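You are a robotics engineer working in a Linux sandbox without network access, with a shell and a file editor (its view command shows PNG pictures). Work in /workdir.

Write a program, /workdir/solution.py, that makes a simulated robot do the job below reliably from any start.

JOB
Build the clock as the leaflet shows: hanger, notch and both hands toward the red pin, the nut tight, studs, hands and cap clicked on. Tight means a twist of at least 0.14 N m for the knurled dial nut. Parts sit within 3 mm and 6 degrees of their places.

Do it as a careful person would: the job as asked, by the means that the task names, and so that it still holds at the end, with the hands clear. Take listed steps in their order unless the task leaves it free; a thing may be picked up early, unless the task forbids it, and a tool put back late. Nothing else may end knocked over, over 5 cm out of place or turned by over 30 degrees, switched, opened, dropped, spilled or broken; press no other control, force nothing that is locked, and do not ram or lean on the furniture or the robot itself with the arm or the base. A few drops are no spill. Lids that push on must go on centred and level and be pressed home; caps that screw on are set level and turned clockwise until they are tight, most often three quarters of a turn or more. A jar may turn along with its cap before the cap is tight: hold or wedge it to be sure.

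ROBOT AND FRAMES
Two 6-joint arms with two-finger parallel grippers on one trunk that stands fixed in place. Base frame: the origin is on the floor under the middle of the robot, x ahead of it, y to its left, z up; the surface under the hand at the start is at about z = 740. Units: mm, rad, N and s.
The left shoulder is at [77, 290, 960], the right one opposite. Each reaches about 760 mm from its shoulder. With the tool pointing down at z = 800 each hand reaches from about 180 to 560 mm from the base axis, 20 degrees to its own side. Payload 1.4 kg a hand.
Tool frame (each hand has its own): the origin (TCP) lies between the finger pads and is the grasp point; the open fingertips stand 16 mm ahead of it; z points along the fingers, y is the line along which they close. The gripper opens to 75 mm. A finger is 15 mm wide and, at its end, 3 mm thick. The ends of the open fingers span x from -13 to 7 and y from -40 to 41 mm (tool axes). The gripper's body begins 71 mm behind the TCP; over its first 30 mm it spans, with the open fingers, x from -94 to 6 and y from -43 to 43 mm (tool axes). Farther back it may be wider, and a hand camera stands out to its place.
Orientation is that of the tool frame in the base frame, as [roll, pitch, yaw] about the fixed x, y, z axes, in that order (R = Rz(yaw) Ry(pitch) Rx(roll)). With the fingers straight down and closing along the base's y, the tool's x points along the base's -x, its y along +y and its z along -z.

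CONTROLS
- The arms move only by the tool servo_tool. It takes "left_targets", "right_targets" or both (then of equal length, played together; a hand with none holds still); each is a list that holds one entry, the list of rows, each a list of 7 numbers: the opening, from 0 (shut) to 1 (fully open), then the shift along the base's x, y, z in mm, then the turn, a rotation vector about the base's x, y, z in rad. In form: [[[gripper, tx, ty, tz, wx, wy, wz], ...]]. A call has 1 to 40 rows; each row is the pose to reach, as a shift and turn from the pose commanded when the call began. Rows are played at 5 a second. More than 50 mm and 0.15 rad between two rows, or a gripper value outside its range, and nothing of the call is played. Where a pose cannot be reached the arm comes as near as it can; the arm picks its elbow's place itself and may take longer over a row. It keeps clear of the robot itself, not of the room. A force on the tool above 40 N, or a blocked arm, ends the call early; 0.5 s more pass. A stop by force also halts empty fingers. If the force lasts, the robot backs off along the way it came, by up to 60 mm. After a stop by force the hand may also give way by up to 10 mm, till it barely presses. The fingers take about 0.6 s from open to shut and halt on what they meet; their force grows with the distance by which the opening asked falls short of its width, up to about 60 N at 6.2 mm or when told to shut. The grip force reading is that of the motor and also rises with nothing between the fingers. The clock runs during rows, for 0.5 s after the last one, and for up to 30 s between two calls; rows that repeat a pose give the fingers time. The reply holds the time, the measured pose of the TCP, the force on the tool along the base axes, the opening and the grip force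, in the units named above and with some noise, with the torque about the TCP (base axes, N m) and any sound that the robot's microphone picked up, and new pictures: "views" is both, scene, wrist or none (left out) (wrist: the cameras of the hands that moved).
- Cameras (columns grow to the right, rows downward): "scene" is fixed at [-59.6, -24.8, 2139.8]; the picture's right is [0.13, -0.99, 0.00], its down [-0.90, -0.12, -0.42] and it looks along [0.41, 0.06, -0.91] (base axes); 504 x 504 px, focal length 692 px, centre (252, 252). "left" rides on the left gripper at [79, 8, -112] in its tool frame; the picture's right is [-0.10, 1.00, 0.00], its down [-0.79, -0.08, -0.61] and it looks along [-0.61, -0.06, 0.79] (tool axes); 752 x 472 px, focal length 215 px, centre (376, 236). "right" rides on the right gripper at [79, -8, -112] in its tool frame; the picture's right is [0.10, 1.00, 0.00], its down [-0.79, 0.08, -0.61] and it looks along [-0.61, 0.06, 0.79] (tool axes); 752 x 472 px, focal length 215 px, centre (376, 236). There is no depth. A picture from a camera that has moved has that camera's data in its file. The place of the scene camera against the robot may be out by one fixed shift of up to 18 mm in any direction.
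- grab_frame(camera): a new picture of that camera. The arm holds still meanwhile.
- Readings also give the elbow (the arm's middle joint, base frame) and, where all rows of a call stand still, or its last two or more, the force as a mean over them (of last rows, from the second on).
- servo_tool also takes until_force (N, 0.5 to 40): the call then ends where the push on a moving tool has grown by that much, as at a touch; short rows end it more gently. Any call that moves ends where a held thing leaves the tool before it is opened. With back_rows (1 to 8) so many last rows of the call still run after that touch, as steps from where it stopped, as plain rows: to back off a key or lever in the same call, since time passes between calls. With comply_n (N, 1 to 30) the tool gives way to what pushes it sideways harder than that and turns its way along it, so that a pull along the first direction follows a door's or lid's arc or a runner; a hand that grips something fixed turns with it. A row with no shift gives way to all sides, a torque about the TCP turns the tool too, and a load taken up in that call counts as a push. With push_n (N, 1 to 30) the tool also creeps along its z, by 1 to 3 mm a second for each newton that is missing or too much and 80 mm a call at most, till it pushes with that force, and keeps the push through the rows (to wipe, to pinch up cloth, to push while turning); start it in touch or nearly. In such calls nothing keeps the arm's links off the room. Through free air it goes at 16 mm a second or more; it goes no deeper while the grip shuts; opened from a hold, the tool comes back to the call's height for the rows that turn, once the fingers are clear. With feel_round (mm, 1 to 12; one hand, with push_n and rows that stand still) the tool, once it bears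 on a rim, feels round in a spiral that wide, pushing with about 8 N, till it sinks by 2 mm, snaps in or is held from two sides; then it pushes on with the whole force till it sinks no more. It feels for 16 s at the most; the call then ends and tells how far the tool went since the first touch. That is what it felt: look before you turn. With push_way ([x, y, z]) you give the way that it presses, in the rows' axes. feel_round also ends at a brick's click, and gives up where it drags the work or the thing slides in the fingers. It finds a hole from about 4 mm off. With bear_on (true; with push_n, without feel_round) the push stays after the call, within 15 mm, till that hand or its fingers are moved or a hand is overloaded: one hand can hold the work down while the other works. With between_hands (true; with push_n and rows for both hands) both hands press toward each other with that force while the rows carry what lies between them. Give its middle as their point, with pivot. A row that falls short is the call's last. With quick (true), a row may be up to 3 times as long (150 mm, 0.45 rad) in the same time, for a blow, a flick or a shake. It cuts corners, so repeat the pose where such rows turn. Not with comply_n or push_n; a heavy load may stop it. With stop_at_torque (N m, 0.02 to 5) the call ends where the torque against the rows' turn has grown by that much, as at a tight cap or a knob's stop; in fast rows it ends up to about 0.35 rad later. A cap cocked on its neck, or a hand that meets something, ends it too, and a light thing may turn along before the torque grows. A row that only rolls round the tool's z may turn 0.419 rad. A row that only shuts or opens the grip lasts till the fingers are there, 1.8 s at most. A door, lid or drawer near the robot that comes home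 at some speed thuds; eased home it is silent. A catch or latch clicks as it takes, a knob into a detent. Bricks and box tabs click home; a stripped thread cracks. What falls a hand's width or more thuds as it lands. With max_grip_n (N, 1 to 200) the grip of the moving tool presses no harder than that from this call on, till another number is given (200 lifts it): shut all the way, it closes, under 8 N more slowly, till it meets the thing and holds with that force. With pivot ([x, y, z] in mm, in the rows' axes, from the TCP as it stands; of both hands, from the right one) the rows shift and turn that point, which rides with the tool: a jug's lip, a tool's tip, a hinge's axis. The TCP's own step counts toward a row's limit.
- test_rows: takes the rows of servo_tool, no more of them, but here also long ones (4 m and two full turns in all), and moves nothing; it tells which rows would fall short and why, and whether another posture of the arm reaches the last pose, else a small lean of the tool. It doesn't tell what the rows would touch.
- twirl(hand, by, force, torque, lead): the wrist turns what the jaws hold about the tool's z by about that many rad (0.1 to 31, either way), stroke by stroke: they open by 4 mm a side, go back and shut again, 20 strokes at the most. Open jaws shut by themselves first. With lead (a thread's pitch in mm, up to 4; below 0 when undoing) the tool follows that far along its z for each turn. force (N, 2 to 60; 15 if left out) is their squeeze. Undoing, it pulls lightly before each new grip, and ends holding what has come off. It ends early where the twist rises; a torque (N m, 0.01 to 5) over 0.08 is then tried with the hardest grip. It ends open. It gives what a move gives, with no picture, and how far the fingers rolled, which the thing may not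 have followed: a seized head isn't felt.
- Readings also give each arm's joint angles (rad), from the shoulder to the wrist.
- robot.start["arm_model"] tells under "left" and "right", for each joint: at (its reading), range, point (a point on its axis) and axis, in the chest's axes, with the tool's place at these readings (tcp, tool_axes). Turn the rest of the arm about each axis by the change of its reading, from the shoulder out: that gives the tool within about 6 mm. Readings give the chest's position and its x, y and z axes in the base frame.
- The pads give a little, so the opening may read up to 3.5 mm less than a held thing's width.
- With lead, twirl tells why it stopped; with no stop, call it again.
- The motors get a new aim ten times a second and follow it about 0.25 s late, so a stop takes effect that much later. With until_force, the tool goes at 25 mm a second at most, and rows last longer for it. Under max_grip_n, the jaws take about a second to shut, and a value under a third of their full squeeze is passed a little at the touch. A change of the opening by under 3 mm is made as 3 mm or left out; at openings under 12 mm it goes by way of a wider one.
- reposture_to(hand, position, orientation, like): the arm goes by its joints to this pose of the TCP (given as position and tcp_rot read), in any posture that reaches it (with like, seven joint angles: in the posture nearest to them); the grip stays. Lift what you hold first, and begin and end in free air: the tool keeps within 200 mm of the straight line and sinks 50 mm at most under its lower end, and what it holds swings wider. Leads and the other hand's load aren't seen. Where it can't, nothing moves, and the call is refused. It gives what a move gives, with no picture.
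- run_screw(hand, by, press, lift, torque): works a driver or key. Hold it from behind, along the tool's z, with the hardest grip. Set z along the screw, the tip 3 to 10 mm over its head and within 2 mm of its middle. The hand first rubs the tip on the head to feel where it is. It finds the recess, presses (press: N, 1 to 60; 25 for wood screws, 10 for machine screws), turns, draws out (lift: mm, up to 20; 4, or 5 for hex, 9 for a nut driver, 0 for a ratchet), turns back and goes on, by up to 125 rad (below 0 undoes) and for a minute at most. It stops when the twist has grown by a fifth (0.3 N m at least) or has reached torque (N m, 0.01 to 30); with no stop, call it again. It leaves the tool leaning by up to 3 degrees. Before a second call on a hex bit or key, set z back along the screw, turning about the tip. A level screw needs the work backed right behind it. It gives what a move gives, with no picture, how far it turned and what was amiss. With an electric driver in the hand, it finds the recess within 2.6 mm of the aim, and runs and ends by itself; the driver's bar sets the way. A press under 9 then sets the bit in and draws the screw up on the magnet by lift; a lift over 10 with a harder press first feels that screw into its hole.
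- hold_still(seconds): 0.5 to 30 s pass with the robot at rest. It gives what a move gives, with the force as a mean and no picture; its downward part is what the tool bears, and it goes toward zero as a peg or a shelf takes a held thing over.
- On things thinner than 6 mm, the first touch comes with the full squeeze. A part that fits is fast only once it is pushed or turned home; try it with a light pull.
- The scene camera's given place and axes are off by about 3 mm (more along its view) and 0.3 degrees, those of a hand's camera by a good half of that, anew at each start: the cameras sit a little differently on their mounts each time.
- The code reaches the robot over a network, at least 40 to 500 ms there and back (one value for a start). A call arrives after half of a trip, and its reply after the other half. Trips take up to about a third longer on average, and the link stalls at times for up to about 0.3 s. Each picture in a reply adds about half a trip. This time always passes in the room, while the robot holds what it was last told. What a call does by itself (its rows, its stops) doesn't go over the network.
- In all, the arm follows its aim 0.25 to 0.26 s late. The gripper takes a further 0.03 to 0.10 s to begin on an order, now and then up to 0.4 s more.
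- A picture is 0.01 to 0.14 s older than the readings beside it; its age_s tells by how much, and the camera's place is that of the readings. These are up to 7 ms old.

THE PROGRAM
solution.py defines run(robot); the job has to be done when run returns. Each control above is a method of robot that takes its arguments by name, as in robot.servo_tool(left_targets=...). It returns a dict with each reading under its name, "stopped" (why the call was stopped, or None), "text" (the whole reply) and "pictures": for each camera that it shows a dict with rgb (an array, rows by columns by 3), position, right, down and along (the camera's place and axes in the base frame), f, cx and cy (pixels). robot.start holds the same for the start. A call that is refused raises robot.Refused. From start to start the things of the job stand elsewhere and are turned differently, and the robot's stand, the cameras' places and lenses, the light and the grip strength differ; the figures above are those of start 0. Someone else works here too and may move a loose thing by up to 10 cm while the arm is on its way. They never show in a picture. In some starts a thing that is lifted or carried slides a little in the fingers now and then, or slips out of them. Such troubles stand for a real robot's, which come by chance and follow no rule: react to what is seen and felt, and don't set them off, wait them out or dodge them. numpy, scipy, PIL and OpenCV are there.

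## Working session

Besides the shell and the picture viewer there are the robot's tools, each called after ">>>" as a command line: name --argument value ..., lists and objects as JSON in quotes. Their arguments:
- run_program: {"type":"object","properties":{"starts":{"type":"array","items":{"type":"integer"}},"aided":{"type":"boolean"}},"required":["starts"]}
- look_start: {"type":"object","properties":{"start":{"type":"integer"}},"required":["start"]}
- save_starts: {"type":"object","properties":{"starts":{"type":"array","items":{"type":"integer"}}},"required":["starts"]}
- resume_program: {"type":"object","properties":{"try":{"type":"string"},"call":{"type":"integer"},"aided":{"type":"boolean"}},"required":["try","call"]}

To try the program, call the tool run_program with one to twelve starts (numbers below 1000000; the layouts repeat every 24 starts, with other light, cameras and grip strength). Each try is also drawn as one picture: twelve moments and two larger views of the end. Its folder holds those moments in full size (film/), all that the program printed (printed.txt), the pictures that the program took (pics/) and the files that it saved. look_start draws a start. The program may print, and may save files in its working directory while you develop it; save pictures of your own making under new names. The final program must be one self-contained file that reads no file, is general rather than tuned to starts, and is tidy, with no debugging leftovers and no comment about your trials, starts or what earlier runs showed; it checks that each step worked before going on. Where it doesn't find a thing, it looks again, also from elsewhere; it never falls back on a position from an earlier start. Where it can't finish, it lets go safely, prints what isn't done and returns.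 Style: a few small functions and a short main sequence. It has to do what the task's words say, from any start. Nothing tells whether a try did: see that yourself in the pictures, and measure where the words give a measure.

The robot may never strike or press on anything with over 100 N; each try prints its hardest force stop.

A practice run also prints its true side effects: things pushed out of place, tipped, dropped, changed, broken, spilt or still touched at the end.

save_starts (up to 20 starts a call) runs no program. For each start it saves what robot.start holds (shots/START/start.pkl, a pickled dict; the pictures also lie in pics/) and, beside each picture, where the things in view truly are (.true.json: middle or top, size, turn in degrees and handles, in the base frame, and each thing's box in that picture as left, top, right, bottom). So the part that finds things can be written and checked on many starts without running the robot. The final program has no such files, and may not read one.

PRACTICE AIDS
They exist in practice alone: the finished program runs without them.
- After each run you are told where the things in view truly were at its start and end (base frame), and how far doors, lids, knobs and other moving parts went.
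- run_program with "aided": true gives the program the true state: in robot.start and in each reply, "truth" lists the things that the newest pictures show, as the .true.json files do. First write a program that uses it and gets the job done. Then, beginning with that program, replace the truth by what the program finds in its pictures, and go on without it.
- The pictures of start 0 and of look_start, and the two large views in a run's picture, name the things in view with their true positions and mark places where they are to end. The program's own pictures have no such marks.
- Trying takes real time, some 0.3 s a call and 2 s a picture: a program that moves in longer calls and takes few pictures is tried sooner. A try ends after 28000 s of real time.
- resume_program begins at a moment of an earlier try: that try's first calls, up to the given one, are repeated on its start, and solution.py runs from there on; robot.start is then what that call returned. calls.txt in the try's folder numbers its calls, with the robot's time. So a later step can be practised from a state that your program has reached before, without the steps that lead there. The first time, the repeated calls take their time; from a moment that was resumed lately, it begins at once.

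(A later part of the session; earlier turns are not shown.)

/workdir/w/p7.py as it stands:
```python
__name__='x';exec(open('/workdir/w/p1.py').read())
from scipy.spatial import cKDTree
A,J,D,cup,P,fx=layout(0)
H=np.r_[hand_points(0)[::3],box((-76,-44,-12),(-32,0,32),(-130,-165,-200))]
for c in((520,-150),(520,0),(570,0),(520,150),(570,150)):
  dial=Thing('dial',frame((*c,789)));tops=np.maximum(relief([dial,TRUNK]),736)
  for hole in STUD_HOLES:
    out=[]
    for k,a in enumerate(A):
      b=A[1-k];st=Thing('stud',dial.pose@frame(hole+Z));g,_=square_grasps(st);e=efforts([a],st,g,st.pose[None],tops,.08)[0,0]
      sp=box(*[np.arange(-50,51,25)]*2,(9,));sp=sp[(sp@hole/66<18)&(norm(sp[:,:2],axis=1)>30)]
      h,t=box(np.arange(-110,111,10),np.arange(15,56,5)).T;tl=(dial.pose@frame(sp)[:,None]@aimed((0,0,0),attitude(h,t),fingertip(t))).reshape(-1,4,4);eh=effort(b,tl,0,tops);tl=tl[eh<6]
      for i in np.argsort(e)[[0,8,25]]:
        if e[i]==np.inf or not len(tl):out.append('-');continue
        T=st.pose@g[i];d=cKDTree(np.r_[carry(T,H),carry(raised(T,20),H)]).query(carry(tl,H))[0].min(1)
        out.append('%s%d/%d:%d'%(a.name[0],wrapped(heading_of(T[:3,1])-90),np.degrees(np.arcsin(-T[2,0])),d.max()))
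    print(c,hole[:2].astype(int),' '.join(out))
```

```bash
cd /workdir; sed -i 's/\*2,(9,))/*2,(11,))/' w/p7.py; python w/p7.py
```

```text
(520, -150) [66  0] l-40/54:69 - - r20/29:63 r40/29:75 r40/40:73
(520, -150) [ 0 66] l-40/40:82 l-40/45:82 l-69/34:74 r30/29:10 r50/29:8 r10/20:27
(520, -150) [-66   0] l-50/40:58 l-30/34:55 l-30/50:85 r20/24:33 r20/20:24 r-20/24:30
(520, -150) [  0 -66] l-40/54:41 - - r10/25:84 r30/29:79 r50/25:73
(520, 0) [66  0] l-30/40:60 l-40/34:67 l0/50:19 r30/40:61 r40/34:73 r0/50:23
(520, 0) [ 0 66] l-30/29:79 l-50/29:74 l-40/20:75 r40/34:24 r59/34:11 r20/29:39
(520, 0) [-66   0] l-40/29:47 l-59/29:36 l-59/20:21 r40/29:47 r59/29:34 r59/20:20
(520, 0) [  0 -66] l-40/34:31 l-59/34:10 l-20/29:41 r30/29:79 r50/29:76 r40/20:75
(570, 0) [66  0] l-30/45:58 l-10/45:37 - r30/45:62 r10/45:37 -
(570, 0) [ 0 66] l-20/34:80 l0/34:70 l-59/40:80 r40/45:15 r59/45:12 r10/55:36
(570, 0) [-66   0] l-30/29:42 l-20/34:46 l-50/40:54 r30/29:44 r20/34:47 r50/40:53
(570, 0) [  0 -66] l-40/45:10 l-59/45:12 l-10/55:38 r20/34:80 r0/34:77 r59/40:81
(520, 150) [66  0] l-20/29:57 l-40/29:69 l-40/40:67 r40/55:67 - -
(520, 150) [ 0 66] l-10/25:77 l-30/29:79 l-50/25:70 r40/55:38 - -
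(520, 150) [-66   0] l-20/24:32 l-20/20:24 l20/24:27 r50/40:58 r30/34:53 r30/50:81
(520, 150) [  0 -66] l-30/29:9 l-50/29:9 l-10/20:31 r40/40:82 r40/45:86 r70/34:77
(570, 150) [66  0] l-10/34:41 l10/40:16 l-30/50:57 - - -
(570, 150) [ 0 66] l-10/29:77 l-10/34:77 l-50/29:74 r40/60:37 - -
(570, 150) [-66   0] l-20/24:24 l0/29:21 l-40/34:45 r50/45:63 r70/45:52 r80/54:66
(570, 150) [  0 -66] l-20/29:8 l0/29:28 l-59/29:10 r40/45:86 r59/45:89 r0/55:75
```

```bash
cd /workdir; wc -l src/*.py w/i_draft.txt; cat src/a_geometry.py src/b_arm.py
```

```text
  152 src/a_geometry.py
  158 src/b_arm.py
   61 src/c_things.py
  208 src/d_vision.py
  171 src/e_survey.py
  128 src/f_planning.py
  112 src/g_bench.py
  158 src/h_handling.py
  109 w/i_draft.txt
 1257 total
"""Builds the poured-clock kit on its jig with two soft-jointed arms.

The hand cameras survey the table, which finds the parts and calibrates both
arms against them. Each part is then fetched (by way of a free spot if it lies
awkwardly), felt onto its seat and checked. Lengths are in mm, poses are 4x4
matrices in the table's frame, and angles are degrees except for the joints.
"""
import itertools

import cv2
import numpy as np
from numpy.linalg import inv, norm
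from scipy.cluster.hierarchy import fcluster, linkage
from scipy.spatial.distance import pdist
from scipy.spatial.transform import Rotation

X, Y, Z = np.eye(3)
TABLE = 740.0


class Trouble(Exception):
    """A step didn't work."""


# ---------------------------------------------------------------- geometry

def frame(shift=(0, 0, 0), turn=(0, 0, 0)):
    """Poses from shifts and rotation vectors; leading axes broadcast."""
    shift, turn = np.broadcast_arrays(np.asarray(shift, float), np.asarray(turn, float))
    pose = np.zeros(shift.shape[:-1] + (4, 4))
    rotation = Rotation.from_rotvec(turn.reshape(-1, 3).copy()).as_matrix()
    pose[..., :3, :3] = rotation.reshape(shift.shape + (3,))
    pose[..., :3, 3] = shift
    pose[..., 3, 3] = 1
    return pose


def about(axis, degrees):
    return frame(turn=np.multiply.outer(np.radians(degrees), axis))


def place(pose):
    return pose[..., :3, 3]


def turn_of(pose):
    return Rotation.from_matrix(pose[..., :3, :3]).as_rotvec()


def carry(pose, points):
    return points @ np.swapaxes(pose[..., :3, :3], -1, -2) + place(pose)[..., None, :]


def raised(pose, height):
    return frame(np.multiply.outer(height, Z)) @ pose


def heading_of(vector):
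    return np.degrees(np.arctan2(vector[..., 1], vector[..., 0]))


def yaw_of(pose):
    return heading_of(pose[..., :3, 0])


def lean_of(pose):
    return np.degrees(np.arccos(np.clip(pose[..., 2, 2], -1, 1)))


def wrapped(degrees):
    return (degrees + 180) % 360 - 180


def attitude(heading, tilt, roll=0):
    """The tool pointing down, then tilted forward toward a heading."""
    return about(Z, heading) @ about(Y, 180 - np.asarray(tilt)) @ about(Z, roll)


def aimed(spot, turn, point):
    """The tool's pose with that attitude which puts its own point on a spot."""
    return frame(spot) @ turn @ frame(-np.asarray(point, float))


def disc(diameter, low, high, x=0, y=0):
    angle = np.linspace(0, 2 * np.pi, 16 if diameter < 40 else 64, endpoint=False)
    rim = np.c_[np.cos(angle), np.sin(angle)] * diameter / 2 + (x, y)
    return np.array([(*point, z) for z in (low, high) for point in rim])


def box(*spans):
    return np.array(list(itertools.product(*spans)), float)


# -------------------------------------------------------------- kinematics

AXES = np.array([Z, Y, Y, Y, Z, X])
LINKS = frame([(20, 0, 0), (0, 0, 264), (245, 0, 60), (74, 0, 0), (0, 0, 0), (166.3, 0, -44)])
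FLANGE = about(Y, 90)
LOWEST = np.array([-1.9, -1.4, -1.4, -1.48, -1.45, -2.0])
HIGHEST = np.array([1.9, 1.95, 1.3, 1.48, 1.45, 2.0])
WEIGHTS = ((1, (0, 0, 132), 11.8), (2, (122, 0, 60), 8.8), (3, (50, 0, 20), 4.4),
           (4, (30, 0, 0), 3.9), (5, (60, 0, 0), 5.9))    # link, centre, N
STIFFNESS = np.array([80, 80, 80, 10, 10, 10.0])          # N m / rad
FRICTION = np.array([3, 7, 5, 4, 3, 3]) / 1000            # rad by which a joint trails
PLAY = np.array([2.1, 0, 0, 0, 1.0, 0]) / 1000            # rad by which a link trails its motor


def chain(q):
    """The six joints' frames and the tool's pose, from the arm's root."""
    turns, pose, joints = frame(turn=q[..., None] * AXES), np.eye(4), []
    for j in range(6):
        joints.append(pose @ turns[..., j, :, :])
        pose = joints[-1] @ LINKS[j]
    return joints, pose @ FLANGE


def joints_for(pose):
    """Inverse of chain; also gives the reach to spare, below 0 if the pose is too far off."""
    flange = pose @ inv(FLANGE)
    wrist = place(flange @ inv(LINKS[5]))
    swing = np.arctan2(wrist[..., 1], wrist[..., 0])
    m = about(Z, -np.degrees(swing)) @ flange
    pitch = np.arctan2(-m[..., 2, 0], m[..., 0, 0])
    out = np.hypot(wrist[..., 0], wrist[..., 1]) - 20 - 74 * np.cos(pitch)
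    up = wrist[..., 2] + 74 * np.sin(pitch)
    upper, fore, span = 264, np.hypot(245, 60), np.hypot(out, up)
    bend = np.arccos(np.clip((span ** 2 - upper ** 2 - fore ** 2) / (2 * upper * fore), -1, .995))
    shoulder = np.arctan2(out, up) - np.arctan2(fore * np.sin(bend), upper + fore * np.cos(bend))
    elbow = bend - np.arctan2(245, 60)
    q = np.stack([swing, shoulder, elbow, pitch - shoulder - elbow,
                  np.arcsin(np.clip(m[..., 1, 0], -1, 1)),
                  np.arctan2(-m[..., 1, 2], m[..., 1, 1])], -1)
    return q, upper + fore - span


def jacobian(q, point=(0, 0, 0)):
    """How far a point of the tool moves for each joint's turn: (..., 6, 3), mm / rad."""
    joints, tool = chain(q)
    spot = place(tool @ frame(point))
    return np.stack([np.cross(joint[..., :3, :3] @ axis, spot - place(joint))
                     for joint, axis in zip(joints, AXES)], -2)


def gravity_torques(q):
    joints, _ = chain(q)
    torques = np.zeros(q.shape)
    for link, centre, weight in WEIGHTS:
        spot = place(joints[link] @ frame(centre))
        for j in range(1, link + 1):
            lever = np.cross(joints[j][..., :3, :3] @ AXES[j], spot - place(joints[j]))
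            torques[..., j] -= weight * lever[..., 2] / 1000
    return torques


# ------------------------------------------------------------------ the arms

# What is off in an arm, as (usual value, spread): its root's shift and lean, its joints' zeros
# and their sag per N m, and its camera's shift and turn on the hand.
ROOT_SHIFT, ROOT_LEAN, ZEROS, SAG, CAMERA_SHIFT, CAMERA_TURN = (
    slice(0, 3), slice(3, 6), slice(6, 12), slice(12, 18), slice(18, 21), slice(21, 24))
USUAL, SPREAD = np.array(
    [(0, 10), (0, 8), (0, 6), (0, .008), (0, .018), (0, .001)]
    + [(0, .008), (0, .008), (0, .012), (0, .04), (0, .04), (0, .04)]
    + [(0, 1e-4), (.0005, .0005), (.003, .0015), (.009, .007), (.028, .014), (0, 1e-4)]
    + [(0, .4)] * 3 + [(0, .003)] * 3).T
CLEAR = 860                             # a height above everything on the table but the leaflet
HAND = np.r_[box((-94, 6), (-44, 44), (-64,)), box((0,), (-40, 40), (16,)), box((95,), (0,), (-112, -96))]


def pose_read(reply, name):
    turn = Rotation.from_euler("xyz", reply[name + "_tcp_rot"]).as_rotvec()
    return frame(reply[name + "_position"], turn)


def camera_read(picture):
    axes = np.transpose([picture[key] for key in ("right", "down", "along")])
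    return frame(picture["position"], Rotation.from_matrix(axes).as_rotvec())


class Arm:
    """One arm with its calibration. Its poses are true ones, its joints as the motors read.
    It is steered by the pose of what it holds, or is about to take: hold, in the tool's frame."""

    def __init__(self, robot, name):
        self.robot, self.name = robot, name
        self.side = 1 if name == "left" else -1
        self.root = frame((60, 300 * self.side, 960))
        self.errors, self.table_tone = USUAL.copy(), None
        self.mount = inv(pose_read(robot.start, name)) @ camera_read(robot.start["pictures"][name])
        self.q = self.joints_read(robot.start)
        self.slack = self.lead = self.droop = np.zeros(6)
        self.note(robot.start)
        self.aim, self.aim_known, self.gap = self.q, False, min(self.opening, 75)
        self.hold, self.load, self.parked = np.eye(4), None, False

    def joints_read(self, reply):
        return joints_for(inv(self.root) @ pose_read(reply, self.name))[0]

    def note(self, reply):
        q = self.joints_read(reply)
        self.slack = np.clip(self.slack + q - self.q, -PLAY, PLAY)
        self.q, self.reply = q, reply
        self.opening = reply[self.name + "_opening"]

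    def true_pose(self, q, errors=None):
        e = self.errors if errors is None else errors
        tool = chain(q + e[ZEROS] + e[SAG] * gravity_torques(q))[1]
        return self.root @ frame(e[ROOT_SHIFT], e[ROOT_LEAN]) @ tool

    def eye(self, errors=None):
        e = self.errors if errors is None else errors
        return frame(e[CAMERA_SHIFT], e[CAMERA_TURN]) @ self.mount

    @property
    def tool(self):
        return self.true_pose(self.q - self.slack)

    @property
    def held(self):
        return self.tool @ self.hold

    def solve(self, tool):
        """The joints that come nearest to a pose of the tool, and the reach to spare there."""
        e = self.errors
        q, spare = joints_for(inv(self.root @ frame(e[ROOT_SHIFT], e[ROOT_LEAN])) @ tool)
        q = q - e[ZEROS] - e[SAG] * gravity_torques(q - e[ZEROS])
        spare = np.minimum(spare, 400 * np.minimum(q - LOWEST, HIGHEST - q).min(-1))
        return np.clip(q, LOWEST, HIGHEST), spare

    def posture(self, pose):
        return self.solve(pose @ inv(self.hold))[0]

    def play(self, path, **options):
        """Runs through aims for the joints, a row each."""
        self.heard, self.parked = "", False
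        for first in range(0, len(path), 40):
            part = np.array(path[first:first + 40])
            poses, start = chain(part)[1], chain(self.aim)[1]
            moves = np.c_[place(poses) - place(start), turn_of(poses @ inv(start))].tolist()
            rows = [[self.gap / 75, *move] for move in moves]
            self.note(self.robot.servo_tool(**{self.name + "_targets": [rows]}, **options))
            self.heard += str(self.reply.get("heard", ""))
            self.aim = part[-1]
            if self.reply["stopped"] or "out of reach" in self.reply["text"]:
                self.aim, self.aim_known = self.q, False
                raise Trouble(f"the {self.name} arm stopped: {self.reply['stopped'] or 'out of reach'}")

    def glide(self, *aims, step=30, rest=2):
        """Moves by the joints through aims, at about step mm a row."""
        path, last = [], self.aim
        for aim in aims:
            poses = chain(np.linspace(last, aim, 9))[1]
            length = norm(np.diff(place(poses), axis=0), axis=1).sum()
            angle = norm(turn_of(poses[1:] @ inv(poses[:-1])), axis=1).sum()
            count = int(max(length / step, angle / min(.11, step / 100))) + 1
            path += list(np.linspace(last, aim, count + 1)[1:])
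            last = aim
        self.play(path + [last] * rest)

    def move(self, *postures, **options):
        """Moves through postures, aiming ahead by what friction and load hold back."""
        aims, last = [], self.aim - self.lead - self.droop
        for posture in postures:
            self.lead = np.clip(self.lead + 3 * (posture - last), -FRICTION - PLAY, FRICTION + PLAY)
            aims.append(posture + self.lead + self.droop)
            last = posture
        self.glide(*aims, **options)

    def column(self, tool):
        """Postures straight up from a pose of the tool to where nothing is in the way."""
        return self.solve(raised(tool, np.linspace(0, max(CLEAR + 25 - tool[2, 3], 0), 6)))[0]

    def rise(self):
        """Goes straight up into free air; there an aim that was lost by a stop is set anew."""
        if self.tool[2, 3] < CLEAR + 15:
            self.move(*self.column(self.tool)[1:], step=15, rest=0 if self.aim_known else 2)
        if not self.aim_known:
            pose = self.root @ chain(np.clip(self.q, LOWEST, HIGHEST))[1]
            self.note(self.robot.reposture_to(
                hand=self.name, position=place(pose).tolist(),
                orientation=Rotation.from_matrix(pose[:3, :3]).as_euler("xyz").tolist()))
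            self.aim, self.aim_known = joints_for(inv(self.root) @ pose)[0], True

    def travel(self, pose):
        """Goes up, across and down to a pose."""
        self.rise()
        tool = pose @ inv(self.hold)
        down = self.column(tool)[::-1] if tool[2, 3] < CLEAR + 15 else self.solve(tool[None])[0]
        across = np.linspace(self.aim, down[0], 7)[1:-1]
        tools = self.true_pose(across)
        lowest = carry(tools, HAND if self.load is None else np.r_[HAND, self.load.corners(self.hold)])
        across[:, 1] -= np.maximum(CLEAR - 15 - lowest[..., 2].min(1), 0) / 400
        self.move(*across, *down, rest=3)

    def sink(self, pose, nudge=0, give=5):
        """Comes down on a pose, till it is there or held up; gives the height that is left."""
        left = height = self.held[2, 3] - pose[2, 3]
        while left > .7 and left - height < give:
            height -= np.clip(.75 * left, 1, 5)
            self.move(self.posture(raised(pose, height)) + nudge, step=2.5)
            left = self.held[2, 3] - pose[2, 3]
        return left

    def press(self, force, q):
        """Presses straight down from the posture q, through the joints' springiness."""
        self.glide(q - jacobian(q, place(self.hold)) @ Z * force / 1000 / STIFFNESS, step=6, rest=3)

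    def set_gap(self, gap, force=200):
        self.gap = gap
        self.play([self.aim] * 6, max_grip_n=force)
```

```bash
cd /workdir; cat src/c_things.py src/d_vision.py
```

```text
# ------------------------------------------------------------------ the things

def rounded(corners, cut):
    inward = np.sign(corners.mean(0) - corners) * cut
    return np.concatenate([corners + inward * (1 - axis) for axis in (X, Y, Z)])


def blade(*widths):
    return np.array([(x, side * width / 2, z) for x, width in widths
                     for side in (1, -1) for z in (0, 1.5)])


# Convex pieces with their colours. The origin is under a thing's axis; x points to the red pin.
STUD_HOLES = 66.2 * np.array([X, Y, -X, -Y])
SHAPES = {
    "jig": [("wood", rounded(box((-60, 100), (-60, 60), (0, 30)), .8)),
            ("red", disc(7.5, 30, 57.2, 88.7))]
    + [("wood", disc(14, 30, 48.7, x, y)) for x in (-48.2, 48.2) for y in (-48.2, 48.2)],
    "dial": [("teal", disc(180, 0, 6)), ("red", box((78, 82), (-7, 7), (6, 6))),
             ("white", disc(20.5, 6, 6))] + [("white", disc(18.4, 6, 6, *h[:2])) for h in STUD_HOLES],
    "movement": [("black", rounded(box((-28, 28), (-28, 28), (0, 16)), 2)),
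                 ("white", np.r_[box((15.5,), (-10, 10), (16, 16.6)), disc(20, 16, 16.6, 40.4)]),
                 ("brass", disc(8, 16, 36)), (None, disc(5, 36, 58.5))],
    "rubber washer": [("red", disc(24, 0, 2.8))],
    "brass washer": [("brass", disc(21.8, 0, 1.6))],
    "nut": [("brass", disc(21, .6, 8.4))],
    "stud": [("grey", disc(13.8, 5, 14)), ("grey", disc(5, 0, 5))],
    "hour hand": [("black", disc(13.8, 0, 7.8)), ("black", blade((7, 5.5), (29, 10.5), (45, .5)))],
    "minute hand": [("orange", disc(13.8, 0, 8)), ("orange", blade((7, 5.5), (44, 7.5), (71, .5)))],
    "cap": [("brass", np.r_[disc(13, 0, 8.4), disc(7, 11, 11)])],
    "rack": [("wood", box((-14, 14), (-95, 95), (0, 14)))],
    "rail": [("wood", box((-3.8, 3.8), (-49.5, 49.5), (0, 12.3)))],
    "cup": [(None, disc(92, 0, 52))],
    "mark": [],
}


class Thing:
    def __init__(self, name, pose=None, pieces=None):
        self.name, self.pose, self.pieces = name, pose, pieces or SHAPES[name]

    def corners(self, pose=None):
        points = np.concatenate([corners for _, corners in self.pieces])
        return carry(self.pose if pose is None else pose, points)


# A finger's sections as (z, least x, most x, thickness).
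FINGER = ((16.3, -4, 3.5, 2.4), (14.9, -5.5, 5.7, 2.6), (-3, -20.3, 6, 5.6), (-10, -29, 6.5, 8),
          (-30, -50, 6.5, 21), (-52, -94, 6.5, 27), (-68, -94, 6.5, 27))


def fingers(gap, sections):
    one = np.concatenate([box((low, high), (0, thick), (z,)) for z, low, high, thick in sections])
    return [("black", (one + gap / 2 * Y) * (1, side, 1)) for side in (1, -1)]


def gripper(gap):
    body = [("black", box((-94, 5), (-44, 44), (-88, -64))), ("black", disc(62, -150, -88, -44))]
    return body + [piece for pair in zip(FINGER, FINGER[1:]) for piece in fingers(gap, pair)]


# ---------------------------------------------------------------------- seeing

# Ranges of log(red / green), log(blue / green) and log brightness, each against the table's.
COLOURS = {
    "table": ((-.08, -.08, -2), (.08, .08, 1)),
    "teal": ((-3, .03, -3), (-.12, 2, 1)),
    "wood": ((.22, -.33, -2), (.55, -.08, 1)),
    "white": ((.09, .02, -.4), (.3, .3, 2)),
    "grey": ((.08, .01, -1.1), (.3, .3, 2)),
    "black": ((.06, .02, -4), (.35, .35, -.3)),
    "brass": ((.08, -3, -3), (.57, -.33, 2)),
    "orange": ((.57, -3, -3), (2, -.25, 2)),
    "red": ((.55, -.25, -3), (3, .2, 2)),
}
LABEL = {name: 2 << k for k, name in enumerate(COLOURS)}
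UNSEEN = 1
CELL = 2.0
MAP_LOW, MAP_SIZE = np.array([100.0, -700.0]), (400, 700)
CELLS = np.moveaxis(np.indices(MAP_SIZE), 0, -1) * CELL + MAP_LOW


def sample(image, pixels, outside=0, smooth=False):
    flat = pixels.reshape(-1, pixels.shape[-2], 2).astype(np.float32)
    values = cv2.remap(image, flat, None, cv2.INTER_LINEAR if smooth else cv2.INTER_NEAREST,
                       borderValue=outside)
    return values.reshape(pixels.shape[:-1] + image.shape[2:])


def hull_of(pixels):
    return cv2.convexHull(pixels.astype(np.float32), returnPoints=False)[:, 0]


class View:
    """A hand camera's picture, sorted into colours."""

    def __init__(self, arm, picture):
        self.arm, self.q, self.gap = arm, arm.q - arm.slack, arm.opening
        self.rgb, self.focus = picture["rgb"], picture["f"]
        self.middle = np.array([picture["cx"], picture["cy"]]) - .5
        self.aim_camera()
        light = np.log(cv2.GaussianBlur(self.rgb.astype(np.float32), (0, 0), .7) + 4)
        red, green, blue = np.moveaxis(light, 2, 0)
        tone = np.dstack([red - green, blue - green, light.mean(2)])
        if arm.table_tone is None:
            pixels = np.argwhere(green[:200] > 0)[::20]
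            arm.table_tone = np.median(tone[tuple(pixels[on_bench(
                self.cast(pixels[:, ::-1], TABLE))].T)], 0)
        self.labels = np.zeros(green.shape, np.uint16)
        for name, limits in COLOURS.items():
            self.labels[cv2.inRange(tone - arm.table_tone, *limits) > 0] |= LABEL[name]
        around = cv2.morphologyEx(tone[..., 2], cv2.MORPH_CLOSE, np.ones((31, 31)))
        dark = tone[..., 2] < np.maximum(around - .5, arm.table_tone[2] - 1.15)
        self.labels[dark & (self.labels <= LABEL["table"])] |= LABEL["black"]

    def blank_gripper(self):
        self.aim_camera()
        self.labels[self.cover(gripper(self.gap), self.tool, 5)] = UNSEEN
        return self

    def aim_camera(self):
        self.tool = self.arm.true_pose(self.q)
        self.camera = self.tool @ self.arm.eye()

    def project(self, points, camera=None):
        seen = carry(inv(self.camera if camera is None else camera), points)
        return seen[..., :2] / np.maximum(seen[..., 2:], 1) * self.focus + self.middle

    def cast(self, pixels, height):
        rays = np.c_[(pixels - self.middle) / self.focus, np.ones(len(pixels))] @ self.camera[:3, :3].T
        return place(self.camera) + rays * (
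            (height - self.camera[2, 3]) / np.minimum(rays[:, 2], -1e-3))[:, None]

    def cover(self, pieces, pose, margin):
        mask = np.zeros(self.rgb.shape[:2], np.uint8)
        for _, corners in pieces:
            pixels = np.clip(self.project(carry(pose, corners)), -5000, 5000)
            cv2.fillConvexPoly(mask, pixels[hull_of(pixels)].round().astype(np.int32), 1)
        return cv2.dilate(mask, np.ones((margin, margin))) > 0

    def worth(self, points):
        """How well it shows places: about 1 from close by, 0 from far off or at a grazing angle."""
        way = place(self.camera) - points
        distance = norm(way, axis=-1)
        return (distance < 520) * (way[..., 2] > .25 * distance) / (1 + (distance / 250) ** 3)


def on_bench(points):
    return (abs(points[..., 0] - 500) < 300) & (abs(points[..., 1]) < 620)


def outline(view, pieces, pose):
    """Points along the outline of a thing's pieces, with their colours and normals in a view."""
    found, shapes = [], []
    for colour, corners in pieces:
        pixels = view.project(carry(pose, corners))
        start = hull_of(pixels)
        end = np.roll(start, -1)
        lengths = np.maximum(norm(pixels[end] - pixels[start], axis=1), 1e-6)
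        normals = (pixels[end] - pixels[start])[:, ::-1] * (1, -1) / lengths[:, None]
        shapes.append((colour, normals, (pixels[start] * normals).sum(1)))
        if colour and 8 < lengths.sum() < 2500:
            count = int(np.clip(lengths.sum() / 2.5, 8, 24 + lengths.sum() / 20))
            along = np.interp((np.arange(count) + .5) / count * lengths.sum(),
                              np.r_[0, lengths.cumsum()], np.arange(len(start) + 1))
            k = along.astype(int)
            points = corners[start[k]] + (along - k)[:, None] * (corners[end[k]] - corners[start[k]])
            found.append(np.c_[points, normals[k], np.full(count, LABEL[colour])])
    found = np.concatenate(found + [np.zeros((0, 6))])
    beside = view.project(carry(pose, found[:, :3])) + found[:, 3:5]
    for colour, normals, limits in shapes:
        keep = (found[:, 5] != LABEL.get(colour)) | ((beside @ normals.T - limits).max(1) > 0)
        found, beside = found[keep], beside[keep]
    return found[:, :3], found[:, 3:5], found[:, 5].astype(int)


def edges(view, thing, reach):
    """Looks across a thing's outline for its colour's edge. Gives the outline's points and
    normals, the pixels where the edge is (nan if nowhere), and which of them are in sight."""
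    points, normals, colours = outline(view, thing.pieces, thing.pose)
    pixels = view.project(carry(thing.pose, points))
    if not len(points):
        return points, normals, pixels, np.zeros(0, bool)
    steps = np.arange(-reach - 2, reach + 2.1, .5)
    across = pixels[:, None] + steps[:, None] * normals[:, None]
    labels = sample(view.labels, across, UNSEEN)
    shade = sample(view.rgb, across, smooth=True).astype(float)
    slope = norm(shade[:, 3:] - shade[:, :-3], axis=2)
    slope = slope[:, 1:] + slope[:, :-1]
    inside, free = labels & colours[:, None] > 0, labels != UNSEEN
    outside = free & (~inside | (labels & LABEL["table"] > 0))
    is_edge = ((inside[:, :-8] | inside[:, 2:-6]) & outside[:, 8:] & free[:, 4:-4]
               & (slope[:, 2:-2] >= np.maximum(slope[:, 1:-3], slope[:, 3:-1]).clip(16)))
    best = (is_edge * slope[:, 2:-2] / (1 + (steps[4:-4] / reach) ** 2)).argmax(1)
    rows = np.arange(len(points))
    before, top, after = (slope[rows, best + k] for k in (1, 2, 3))
    offset = steps[best + 4] + .25 * (after - before) / np.maximum(2 * top - before - after, 1e-6)
    offset[~is_edge.any(1)] = np.nan
    return points, normals, pixels + offset[:, None] * normals, free[:, 2 * reach:-2 * reach].all(1)


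def adjust(sightings, freedom, noise, arms=()):
    """Moves things (by their freedom: mm and rad along six ways), and calibrates arms, so that
    each sighting (view, thing, points, normals, pixels) comes true."""
    things, count = list(freedom), len(USUAL) * len(arms)
    spreads = np.array([freedom[thing] for thing in things], float)
    free, poses = spreads > 0, np.array([thing.pose for thing in things])
    views = list(dict.fromkeys(sighting[0] for sighting in sightings))
    of_view, of_thing = (np.concatenate([np.full(len(s[2]), group.index(s[k])) for s in sightings])
                         for k, group in enumerate((views, things)))
    points, normals, pixels = (np.concatenate([s[k] for s in sightings]) for k in (2, 3, 4))
    own = [[k for k, view in enumerate(views) if view.arm is arm] for arm in arms]

    def state(x):
        moves, cameras = np.zeros(free.shape), np.array([view.camera for view in views])
        moves[free] = x[count:] * spreads[free]
        errors = USUAL + SPREAD * x[:count].reshape(-1, len(USUAL))
        for arm, e, ks in zip(arms, errors, own):
            cameras[ks] = arm.true_pose(np.array([views[k].q for k in ks]), e) @ arm.eye(e)
        moved = frame(turn=moves[:, 3:]) @ poses
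        moved[:, :3, 3] = place(poses) + moves[:, :3]
        return errors, cameras, moved

    def misfit(x):
        _, cameras, moved = state(x)
        between = (inv(cameras)[:, None] @ moved)[of_view, of_thing]
        seen = np.einsum("nij,nj->ni", between[:, :3, :3], points) + place(between)
        return ((views[0].project(seen, np.eye(4)) - pixels) * normals).sum(1) / noise

    x = np.concatenate([(arm.errors - USUAL) / SPREAD for arm in arms] + [np.zeros(free.sum())])
    for step in range(8):
        off = misfit(x)
        if step % 4 == 0:
            slopes = np.array([misfit(x + nudge) - off for nudge in np.eye(len(x)) / 1000]) * 1000
        weighted = slopes / (1 + (off / 1.5) ** 2)
        x -= np.linalg.solve(weighted @ slopes.T + np.eye(len(x)), weighted @ off + x)
    errors, _, moved = state(x)
    for arm, e in zip(arms, errors):
        arm.errors = e
    for thing, pose in zip(things, moved):
        thing.pose = pose


def edge_sightings(views, things, reach):
    found = []
    for thing in things:
        for view in views:
            points, normals, pixels, _ = edges(view, thing, reach)
            good = ~np.isnan(pixels[:, 0])
            if good.sum() > 5 and view.worth(place(thing.pose)):
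                found.append((view, thing, points[good], normals[good], pixels[good]))
    return found


def fit(thing, views, freedom, reaches=(5, 3, 2)):
    """Lays a thing's outline on the views; gives the share of it that then lies on an edge."""
    for reach in reaches:
        sightings = edge_sightings(views, [thing], reach)
        if not sightings:
            return 0
        adjust(sightings, {thing: freedom}, reach / 4)
    shares = []
    for view in views:
        points, _, pixels, in_sight = edges(view, thing, 2)
        off = norm(view.project(carry(thing.pose, points)) - pixels, axis=1)
        shares.append(np.nansum(np.exp(-off[in_sight] ** 2)) / max(in_sight.sum(), 10))
    return np.mean(sorted(shares)[len(shares) // 3:])
```

```bash
cd /workdir; cat src/e_survey.py src/f_planning.py
```

```text
# ------------------------------------------------------- finding and calibrating

FLAT = (6, 6, 0, 0, 0, .15)             # freedom of a thing that stands on something known
ANY_WAY = (6, 6, 3, .15, .15, .15)
MARK_HEIGHTS = {"grey": (749.5, .5), "brass": (744, 2), "red": (741.5, .3)}


def calibrate_mount(arm, views):
    """Finds the camera's true place on the hand from the fingertips in its pictures."""
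    shifts = []
    for view in views:
        tips = Thing("fingertips", view.tool, fingers(view.gap, FINGER[:3]))
        if fit(tips, [view], (3, 3, 3, 0, 0, 0), (8, 5, 3, 2)) > .45:
            shifts.append(place(inv(view.tool) @ tips.pose))
    if shifts:
        arm.mount = frame(-np.median(shifts, 0)) @ arm.mount


def marks(view):
    """The small coloured patches that stand alone on the table: (colour, pixel)."""
    for colour in MARK_HEIGHTS:
        _, owner, boxes, _ = cv2.connectedComponentsWithStats(np.uint8(view.labels & LABEL[colour] > 0))
        for k, (x, y, width, height, area) in enumerate(boxes):
            if 20 < area < 1500 and min(x, y) > 5 and x + width < owner.shape[1] - 5:
                window = np.s_[y - 5:y + height + 5, x - 5:x + width + 5]
                rim = (cv2.dilate(np.uint8(owner[window] == k), np.ones((11, 11)))
                       > cv2.dilate(np.uint8(owner[window] == k), np.ones((7, 7))))
                if np.mean(view.labels[window][rim] & LABEL["table"] > 0) > .8:
                    yield colour, np.array([x + (width - 1) / 2, y + (height - 1) / 2])


def calibrate_roughly(arms, views):
    """Matches the marks among the views, ever more closely, and calibrates the arms on them."""
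    seen = [(view, *mark) for view in views for mark in marks(view)]
    for radius in (70, 35, 18, 10, 10):
        spots = [view.cast(pixel[None], MARK_HEIGHTS[colour][0])[0] for view, colour, pixel in seen]
        near = [k for k, spot in enumerate(spots) if on_bench(spot) and seen[k][0].worth(spot)]
        apart = (pdist([spots[k] + 1e3 * LABEL[seen[k][1]] * Z for k in near])
                 + 1e3 * (pdist([[views.index(seen[k][0])] for k in near]) == 0))
        groups = fcluster(linkage(apart, "average"), radius, "distance")
        sightings, freedom = [], {}
        for group in np.flatnonzero(np.bincount(groups) > 2):
            members = np.array(near)[groups == group]
            mark = Thing("mark", frame(np.median([spots[k] for k in members], 0)))
            freedom[mark] = (50, 50, MARK_HEIGHTS[seen[members[0]][1]][1], 0, 0, 0)
            sightings += [(seen[k][0], mark, np.zeros((2, 3)), np.eye(2), [seen[k][2]] * 2)
                          for k in members]
        adjust(sightings, freedom, radius / 12, arms)
        for view in views:
            view.aim_camera()


def calibrate_finely(arms, views, things):
    for reach in (4, 3, 2):
        freedom = {thing: FLAT if thing.name != "stud" or lean_of(thing.pose) < 1 else ANY_WAY
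                   for thing in things}
        adjust(edge_sightings(views, things, reach), freedom, reach / 2, arms)
        for view in views:
            view.aim_camera()


def top_view(views, height, *colours):
    """How well the views show each cell of the map at a height, and how much in each colour."""
    points = np.dstack([CELLS, np.full(MAP_SIZE, height)])
    votes = np.zeros((1 + len(colours),) + MAP_SIZE, np.float32)
    for view in views:
        labels = sample(view.labels, view.project(points), UNSEEN)
        votes += view.worth(points) * [labels != UNSEEN, *(labels & LABEL[c] > 0 for c in colours)]
    return votes


def relief(things):
    """A map of how high the things stand."""
    tops = np.zeros(MAP_SIZE, np.float32)
    pieces = [carry(thing.pose, corners) for thing in things for _, corners in thing.pieces]
    for corners in sorted(pieces, key=lambda corners: corners[:, 2].max()):
        cells = (corners[:, 1::-1] - MAP_LOW[::-1]) / CELL
        cv2.fillConvexPoly(tops, np.int32(cells[hull_of(cells)].round()), corners[:, 2].max())
    return tops


def widened(tops, margin):
    size = 2 * round(margin / CELL) + 1
    return cv2.dilate(tops, cv2.getStructuringElement(cv2.MORPH_ELLIPSE, (size, size)))


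def footprint(things, margin=0):
    return widened(relief(things), margin) > 0


def leaflet_map(views, jig):
    """The cells under and behind the leaflet, which stands beyond the jig."""
    seen, table, teal = top_view(views, TABLE + 2, "table", "teal")
    covered = (table <= .25 * seen) & (teal <= .5 * seen) & (CELLS[..., 0] > jig.pose[0, 3] + 150)
    covered = cv2.morphologyEx(np.uint8(covered), cv2.MORPH_OPEN, np.ones((9, 31)))
    return np.maximum.accumulate(widened(covered, 4)) > 0


def likely_spots(thing, views, taken, rest):
    """Where the colour of a thing's main piece shows most, other than on cells that are taken."""
    colour, corners = thing.pieces[0]
    height = rest + (corners[:, 2].max() if thing.name in ("jig", "dial") else corners[:, 2].mean())
    seen, table, own = top_view(views, height, "table", colour)
    share = own / (own + table + .2 * seen + .1) * on_bench(CELLS) * ~taken
    depth, width, _ = np.ptp(corners, axis=0) / CELL
    share = cv2.GaussianBlur(share.astype(np.float32), (0, 0), sigmaX=width / 4, sigmaY=depth / 4)
    peaks = np.argwhere((share > .15) & (share == cv2.dilate(share, np.ones((7, 7)))))
    peaks = peaks[np.argsort(-share[tuple(peaks.T)])][:8 if width < 20 else 3]
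    return [(*(CELLS[tuple(peak)] - corners[:, :2].mean(0)), rest) for peak in peaks]


def resting(thing, lean):
    """A stud's pose when it rests on a level top with that lean, its head over the origin."""
    pose = about(Y, lean) @ frame((0, 0, -9))
    return raised(pose, -thing.corners(pose)[:, 2].min())


def stances(thing):
    """The ways in which a thing may rest, as groups of poses about the origin."""
    turns = about(Z, np.arange(0, 360, 6))
    if thing.name in ("movement", "dial", "hour hand", "minute hand"):
        return [turns]
    if thing.pieces[0][0] == "wood":
        return [about(Z, np.arange(-30, 31, 3))]
    if thing.name != "stud":
        return [np.eye(4)[None]]
    upright, flipped, lying, leaning = (resting(thing, lean) for lean in (0, 180, 90, 50))
    return [upright[None], raised(upright, 9)[None], flipped[None],
            turns[::3] @ lying, turns[::3] @ leaning]


def agreement(thing, views, poses):
    """How much of a thing would show its own colours in each of these poses."""
    score = 0
    for colour, corners in thing.pieces:
        if colour:
            inner = carry(poses, corners.mean(0) + .75 * (corners - corners.mean(0)))
            score = score + sum(
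                (sample(view.labels, view.project(inner)) & LABEL[colour] > 0).mean(-1) for view in views)
    return score


def best_views(views, spot, count):
    """The views that show a spot best."""
    def merit(view):
        return view.worth(spot) * (sample(view.labels, view.project(spot[None]), UNSEEN) != UNSEEN)[0]
    return [view for view in sorted(views, key=merit)[-count:] if merit(view)]


def locate(thing, views, spot, groups, spread):
    """Tries a thing near a spot in each group of stances; gives the best match and its pose."""
    views, results = best_views(views, np.add(spot, thing.pieces[0][1].mean(0)), 6), [(0, None)]
    shifts = frame(spot + box(*[np.linspace(-spread, spread, 5)] * 2, (0,)))
    for group in groups if views else ():
        poses = (shifts[:, None] @ group).reshape(-1, 4, 4)
        trial = Thing(thing.name, poses[np.argmax(agreement(thing, views, poses))])
        match = fit(trial, views, FLAT, (7, 4, 3, 2) if spread > 4 else (4, 3, 2))
        results.append((match - .04 * (len(results) > 1), trial.pose))
    return max(results, key=lambda result: result[0])


def find(thing, views, taken, rest=TABLE):
    """Looks for a thing all over the views; tells whether it was found."""
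    size = np.ptp(thing.pieces[0][1][:, 1])
    results = [locate(thing, views, spot, stances(thing), max(3, size / 14))
               for spot in likely_spots(thing, views, taken, rest)]
    match, pose = max(results + [(0, None)], key=lambda result: result[0])
    thing.pose = pose if match > .35 else None
    return match > .35


# -------------------------------------------------------------------- planning

# How a part is taken: its width there, the height of the fingertips' middle on it, the squeeze.
GRIPS = {
    "movement": (8, 24, 60), "rubber washer": (24, 2.5, 4), "brass washer": (21.8, 2.5, 15),
    "nut": (21, 5.5, 60), "stud": (13.8, 11, 60), "hour hand": (13.8, 5.7, 60),
    "minute hand": (13.8, 5.7, 60), "cap": (13, 7, 60),
}
ROOM = 11                               # by which the fingers open wider than a part
HEADINGS, TILTS = np.arange(0, 360, 10), np.arange(-30, 61, 5)
TURNS = about(Z, HEADINGS)
TRUNK = Thing("trunk", np.eye(4), [(None, box((0, 165), (-400, 400), (0, 905)))])


def fingertip(tilt):
    """The middle of the fingertips' lower corner, in the tool's frame."""
    return np.multiply.outer(np.clip(tilt / 15, -1, 1), 3 * X) + 13.3 * Z


def square_grasps(thing):
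    """Poses of the tool in a part's frame that close squarely across its axis, and their costs."""
    heading, tilt = box(HEADINGS, np.arange(-140, 220, 5) if thing.name == "stud" else TILTS).T
    over_blade = thing.name.endswith("hand") * (abs(np.sin(np.radians(heading))) > .4)
    return aimed(GRIPS[thing.name][1] * Z, attitude(heading, tilt), fingertip(tilt)), 2 * over_blade


def rough_grasps(thing):
    """The same for grasps that only do to bring a part, as it lies, out into the open."""
    width, height, _ = GRIPS[thing.name]
    heading, tilt, roll = box(HEADINGS, TILTS, np.arange(-40, 41, 10)).T
    turns, spot = attitude(heading, tilt, roll), place(thing.pose @ frame(height * Z))
    dip = abs(turns[:, 2, 1]) * (width + ROOM + 5) / 2
    lift = np.maximum(thing.corners()[:, 2].min() + dip + 2.5 - spot[2], 0)
    return inv(thing.pose) @ raised(aimed(spot, turns, fingertip(tilt)), lift), abs(roll) / 3


def hand_points(width):
    """Points on the hand with its camera, and where its fingers pass as they close on a width."""
    depths, *section = np.array(FINGER[::-1]).T
    ball = box(*[(-1, -.4, .4, 1)] * 3)
    points = [box(np.linspace(-94, 6, 6), np.linspace(-44, 44, 5), (-64, -100)),
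              17 * ball / norm(ball, axis=1)[:, None] + (79, 0, -112)]
    for z in (16.3, 14.9, 11, 6, 0, -7, -15, -25, -37, -52):
        low, high, thick = (np.interp(z, depths, values) for values in section)
        across = np.linspace(width / 2, (width + ROOM) / 2 + thick, 3)
        points.append(box(np.linspace(low, high, 3 if z > -10 else 5), np.r_[across, -across], (z,)))
    return np.concatenate(points)


def sunk(points, tops):
    """How far each set of points reaches into what stands on a map."""
    cells = ((points[..., :2] - MAP_LOW) / CELL).round().astype(int).clip(0, np.subtract(MAP_SIZE, 1))
    return (tops[cells[..., 0], cells[..., 1]] - points[..., 2]).max(-1)


def effort(arm, tools, width, tops):
    """How awkward each pose of the tool is for an arm, infinite where it won't do."""
    q, spare = arm.solve(tools)
    spare = np.minimum(spare, arm.solve(raised(tools, 20))[1])
    can = np.flatnonzero(spare > 2)
    points = hand_points(width)
    points[points[:, 0] > 60, 1] += 8 * arm.side
    points = carry(tools[can], points)
    tilt = np.degrees(np.arcsin(-tools[can, 2, 0]))
    cost = np.full(len(tools), np.inf)
    cost[can] = 20 / spare[can] + ((tilt - 25) / 25) ** 2 + (q[can, 4:] ** 2).sum(1) / 4
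    for margin, penalty in ((2, np.inf), (4, 2), (6, 1), (10, .5)):
        cost[can[sunk(points, widened(tops, margin)) > -1]] += penalty
    return cost


def efforts(arms, thing, grasps, poses, tops, slant):
    """The effort of holding a part in each pose, by each arm and grasp whose fingers then close
    along a line with no more than that slant."""
    up = np.einsum("pi,gij->pgj", poses[:, 2, :3], grasps[:, :3, :3])
    which = np.nonzero((abs(up[..., 1]) < slant) & (up[..., 2] < -.49) & (up[..., 0] < .55))
    tools = poses[which[0]] @ grasps[which[1]]
    _, first, same = np.unique((tools.reshape(-1, 16) @ np.sqrt(np.arange(2, 18))).round(4),
                               return_index=True, return_inverse=True)
    table = np.full((len(poses), len(arms), len(grasps)), np.inf, np.float32)
    for k, arm in enumerate(arms):
        table[which[0], k, which[1]] = effort(arm, tools[first], GRIPS[thing.name][0], tops)[same]
    return table


def free_poses(thing, lying, tops, count):
    """Poses in which a part, lying in one of these ways, fits on free spots before both arms."""
    room = cv2.distanceTransform(np.uint8(tops < TABLE), cv2.DIST_L2, 5) * CELL
    merit = np.minimum(room, 60) - norm(CELLS - (370, 0), axis=-1) / 6 - 100 * (room < 25)
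    poses = []
    for _ in range(count):
        spot = CELLS[np.unravel_index(merit.argmax(), MAP_SIZE)]
        merit[norm(CELLS - spot, axis=-1) < 70] = -np.inf
        poses += [frame((*spot, TABLE)) @ TURNS @ way for way in lying]
    poses = np.concatenate(poses)
    return poses[sunk(thing.corners(poses) * (1, 1, 0) + TABLE * Z, widened(tops, 12)) < 0]


def next_move(arms, thing, goals, tops):
    """The first move of the easiest way to bring a part to one of the goals, if need be by way of
    free spots: (arm, grasp, where to, whether that is a goal), or None."""
    leans = (0, 50, 100, 180) if thing.name == "stud" else ()
    rests = free_poses(thing, [resting(thing, lean) for lean in leans] or [np.eye(4)], tops, 4)
    poses, (grasps, costs) = np.concatenate([goals, rests]), square_grasps(thing)
    now, then = (efforts(arms, thing, grasps, p, tops, .08) for p in (thing.pose[None], poses))
    left = np.r_[np.zeros(len(goals)), np.full(len(rests), np.inf)]
    for _ in range(3):
        onward = (then + left[:, None, None]).min(0) + costs
        left[len(goals):] = (then[len(goals):] + onward).min((1, 2)) + 4
    total = now + costs + then + left[:, None, None]
    target, arm, grasp = np.unravel_index(total.argmin(), total.shape)
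    if total.min() < np.inf:
        return arms[arm], grasps[grasp], poses[target], target < len(goals)


def move_aside(arms, thing, tops, tops_later):
    """The easiest move that brings a part, as it lies, to a free spot."""
    grasps, costs = rough_grasps(thing)
    now = efforts(arms, thing, grasps, thing.pose[None], tops, 1)[0] + costs
    best = np.argsort(now.min(0))[:30]
    lying = frame(-place(thing.pose) * (1, 1, 0) - thing.corners()[:, 2].min() * Z) @ thing.pose
    rests = free_poses(thing, [lying], tops_later, 3)
    total = now[:, best] + efforts(arms, thing, grasps[best], rests, np.maximum(tops, tops_later), 1)
    target, arm, grasp = np.unravel_index(total.argmin(), total.shape)
    if total.min() < np.inf:
        return arms[arm], grasps[best[grasp]], rests[target], False
```

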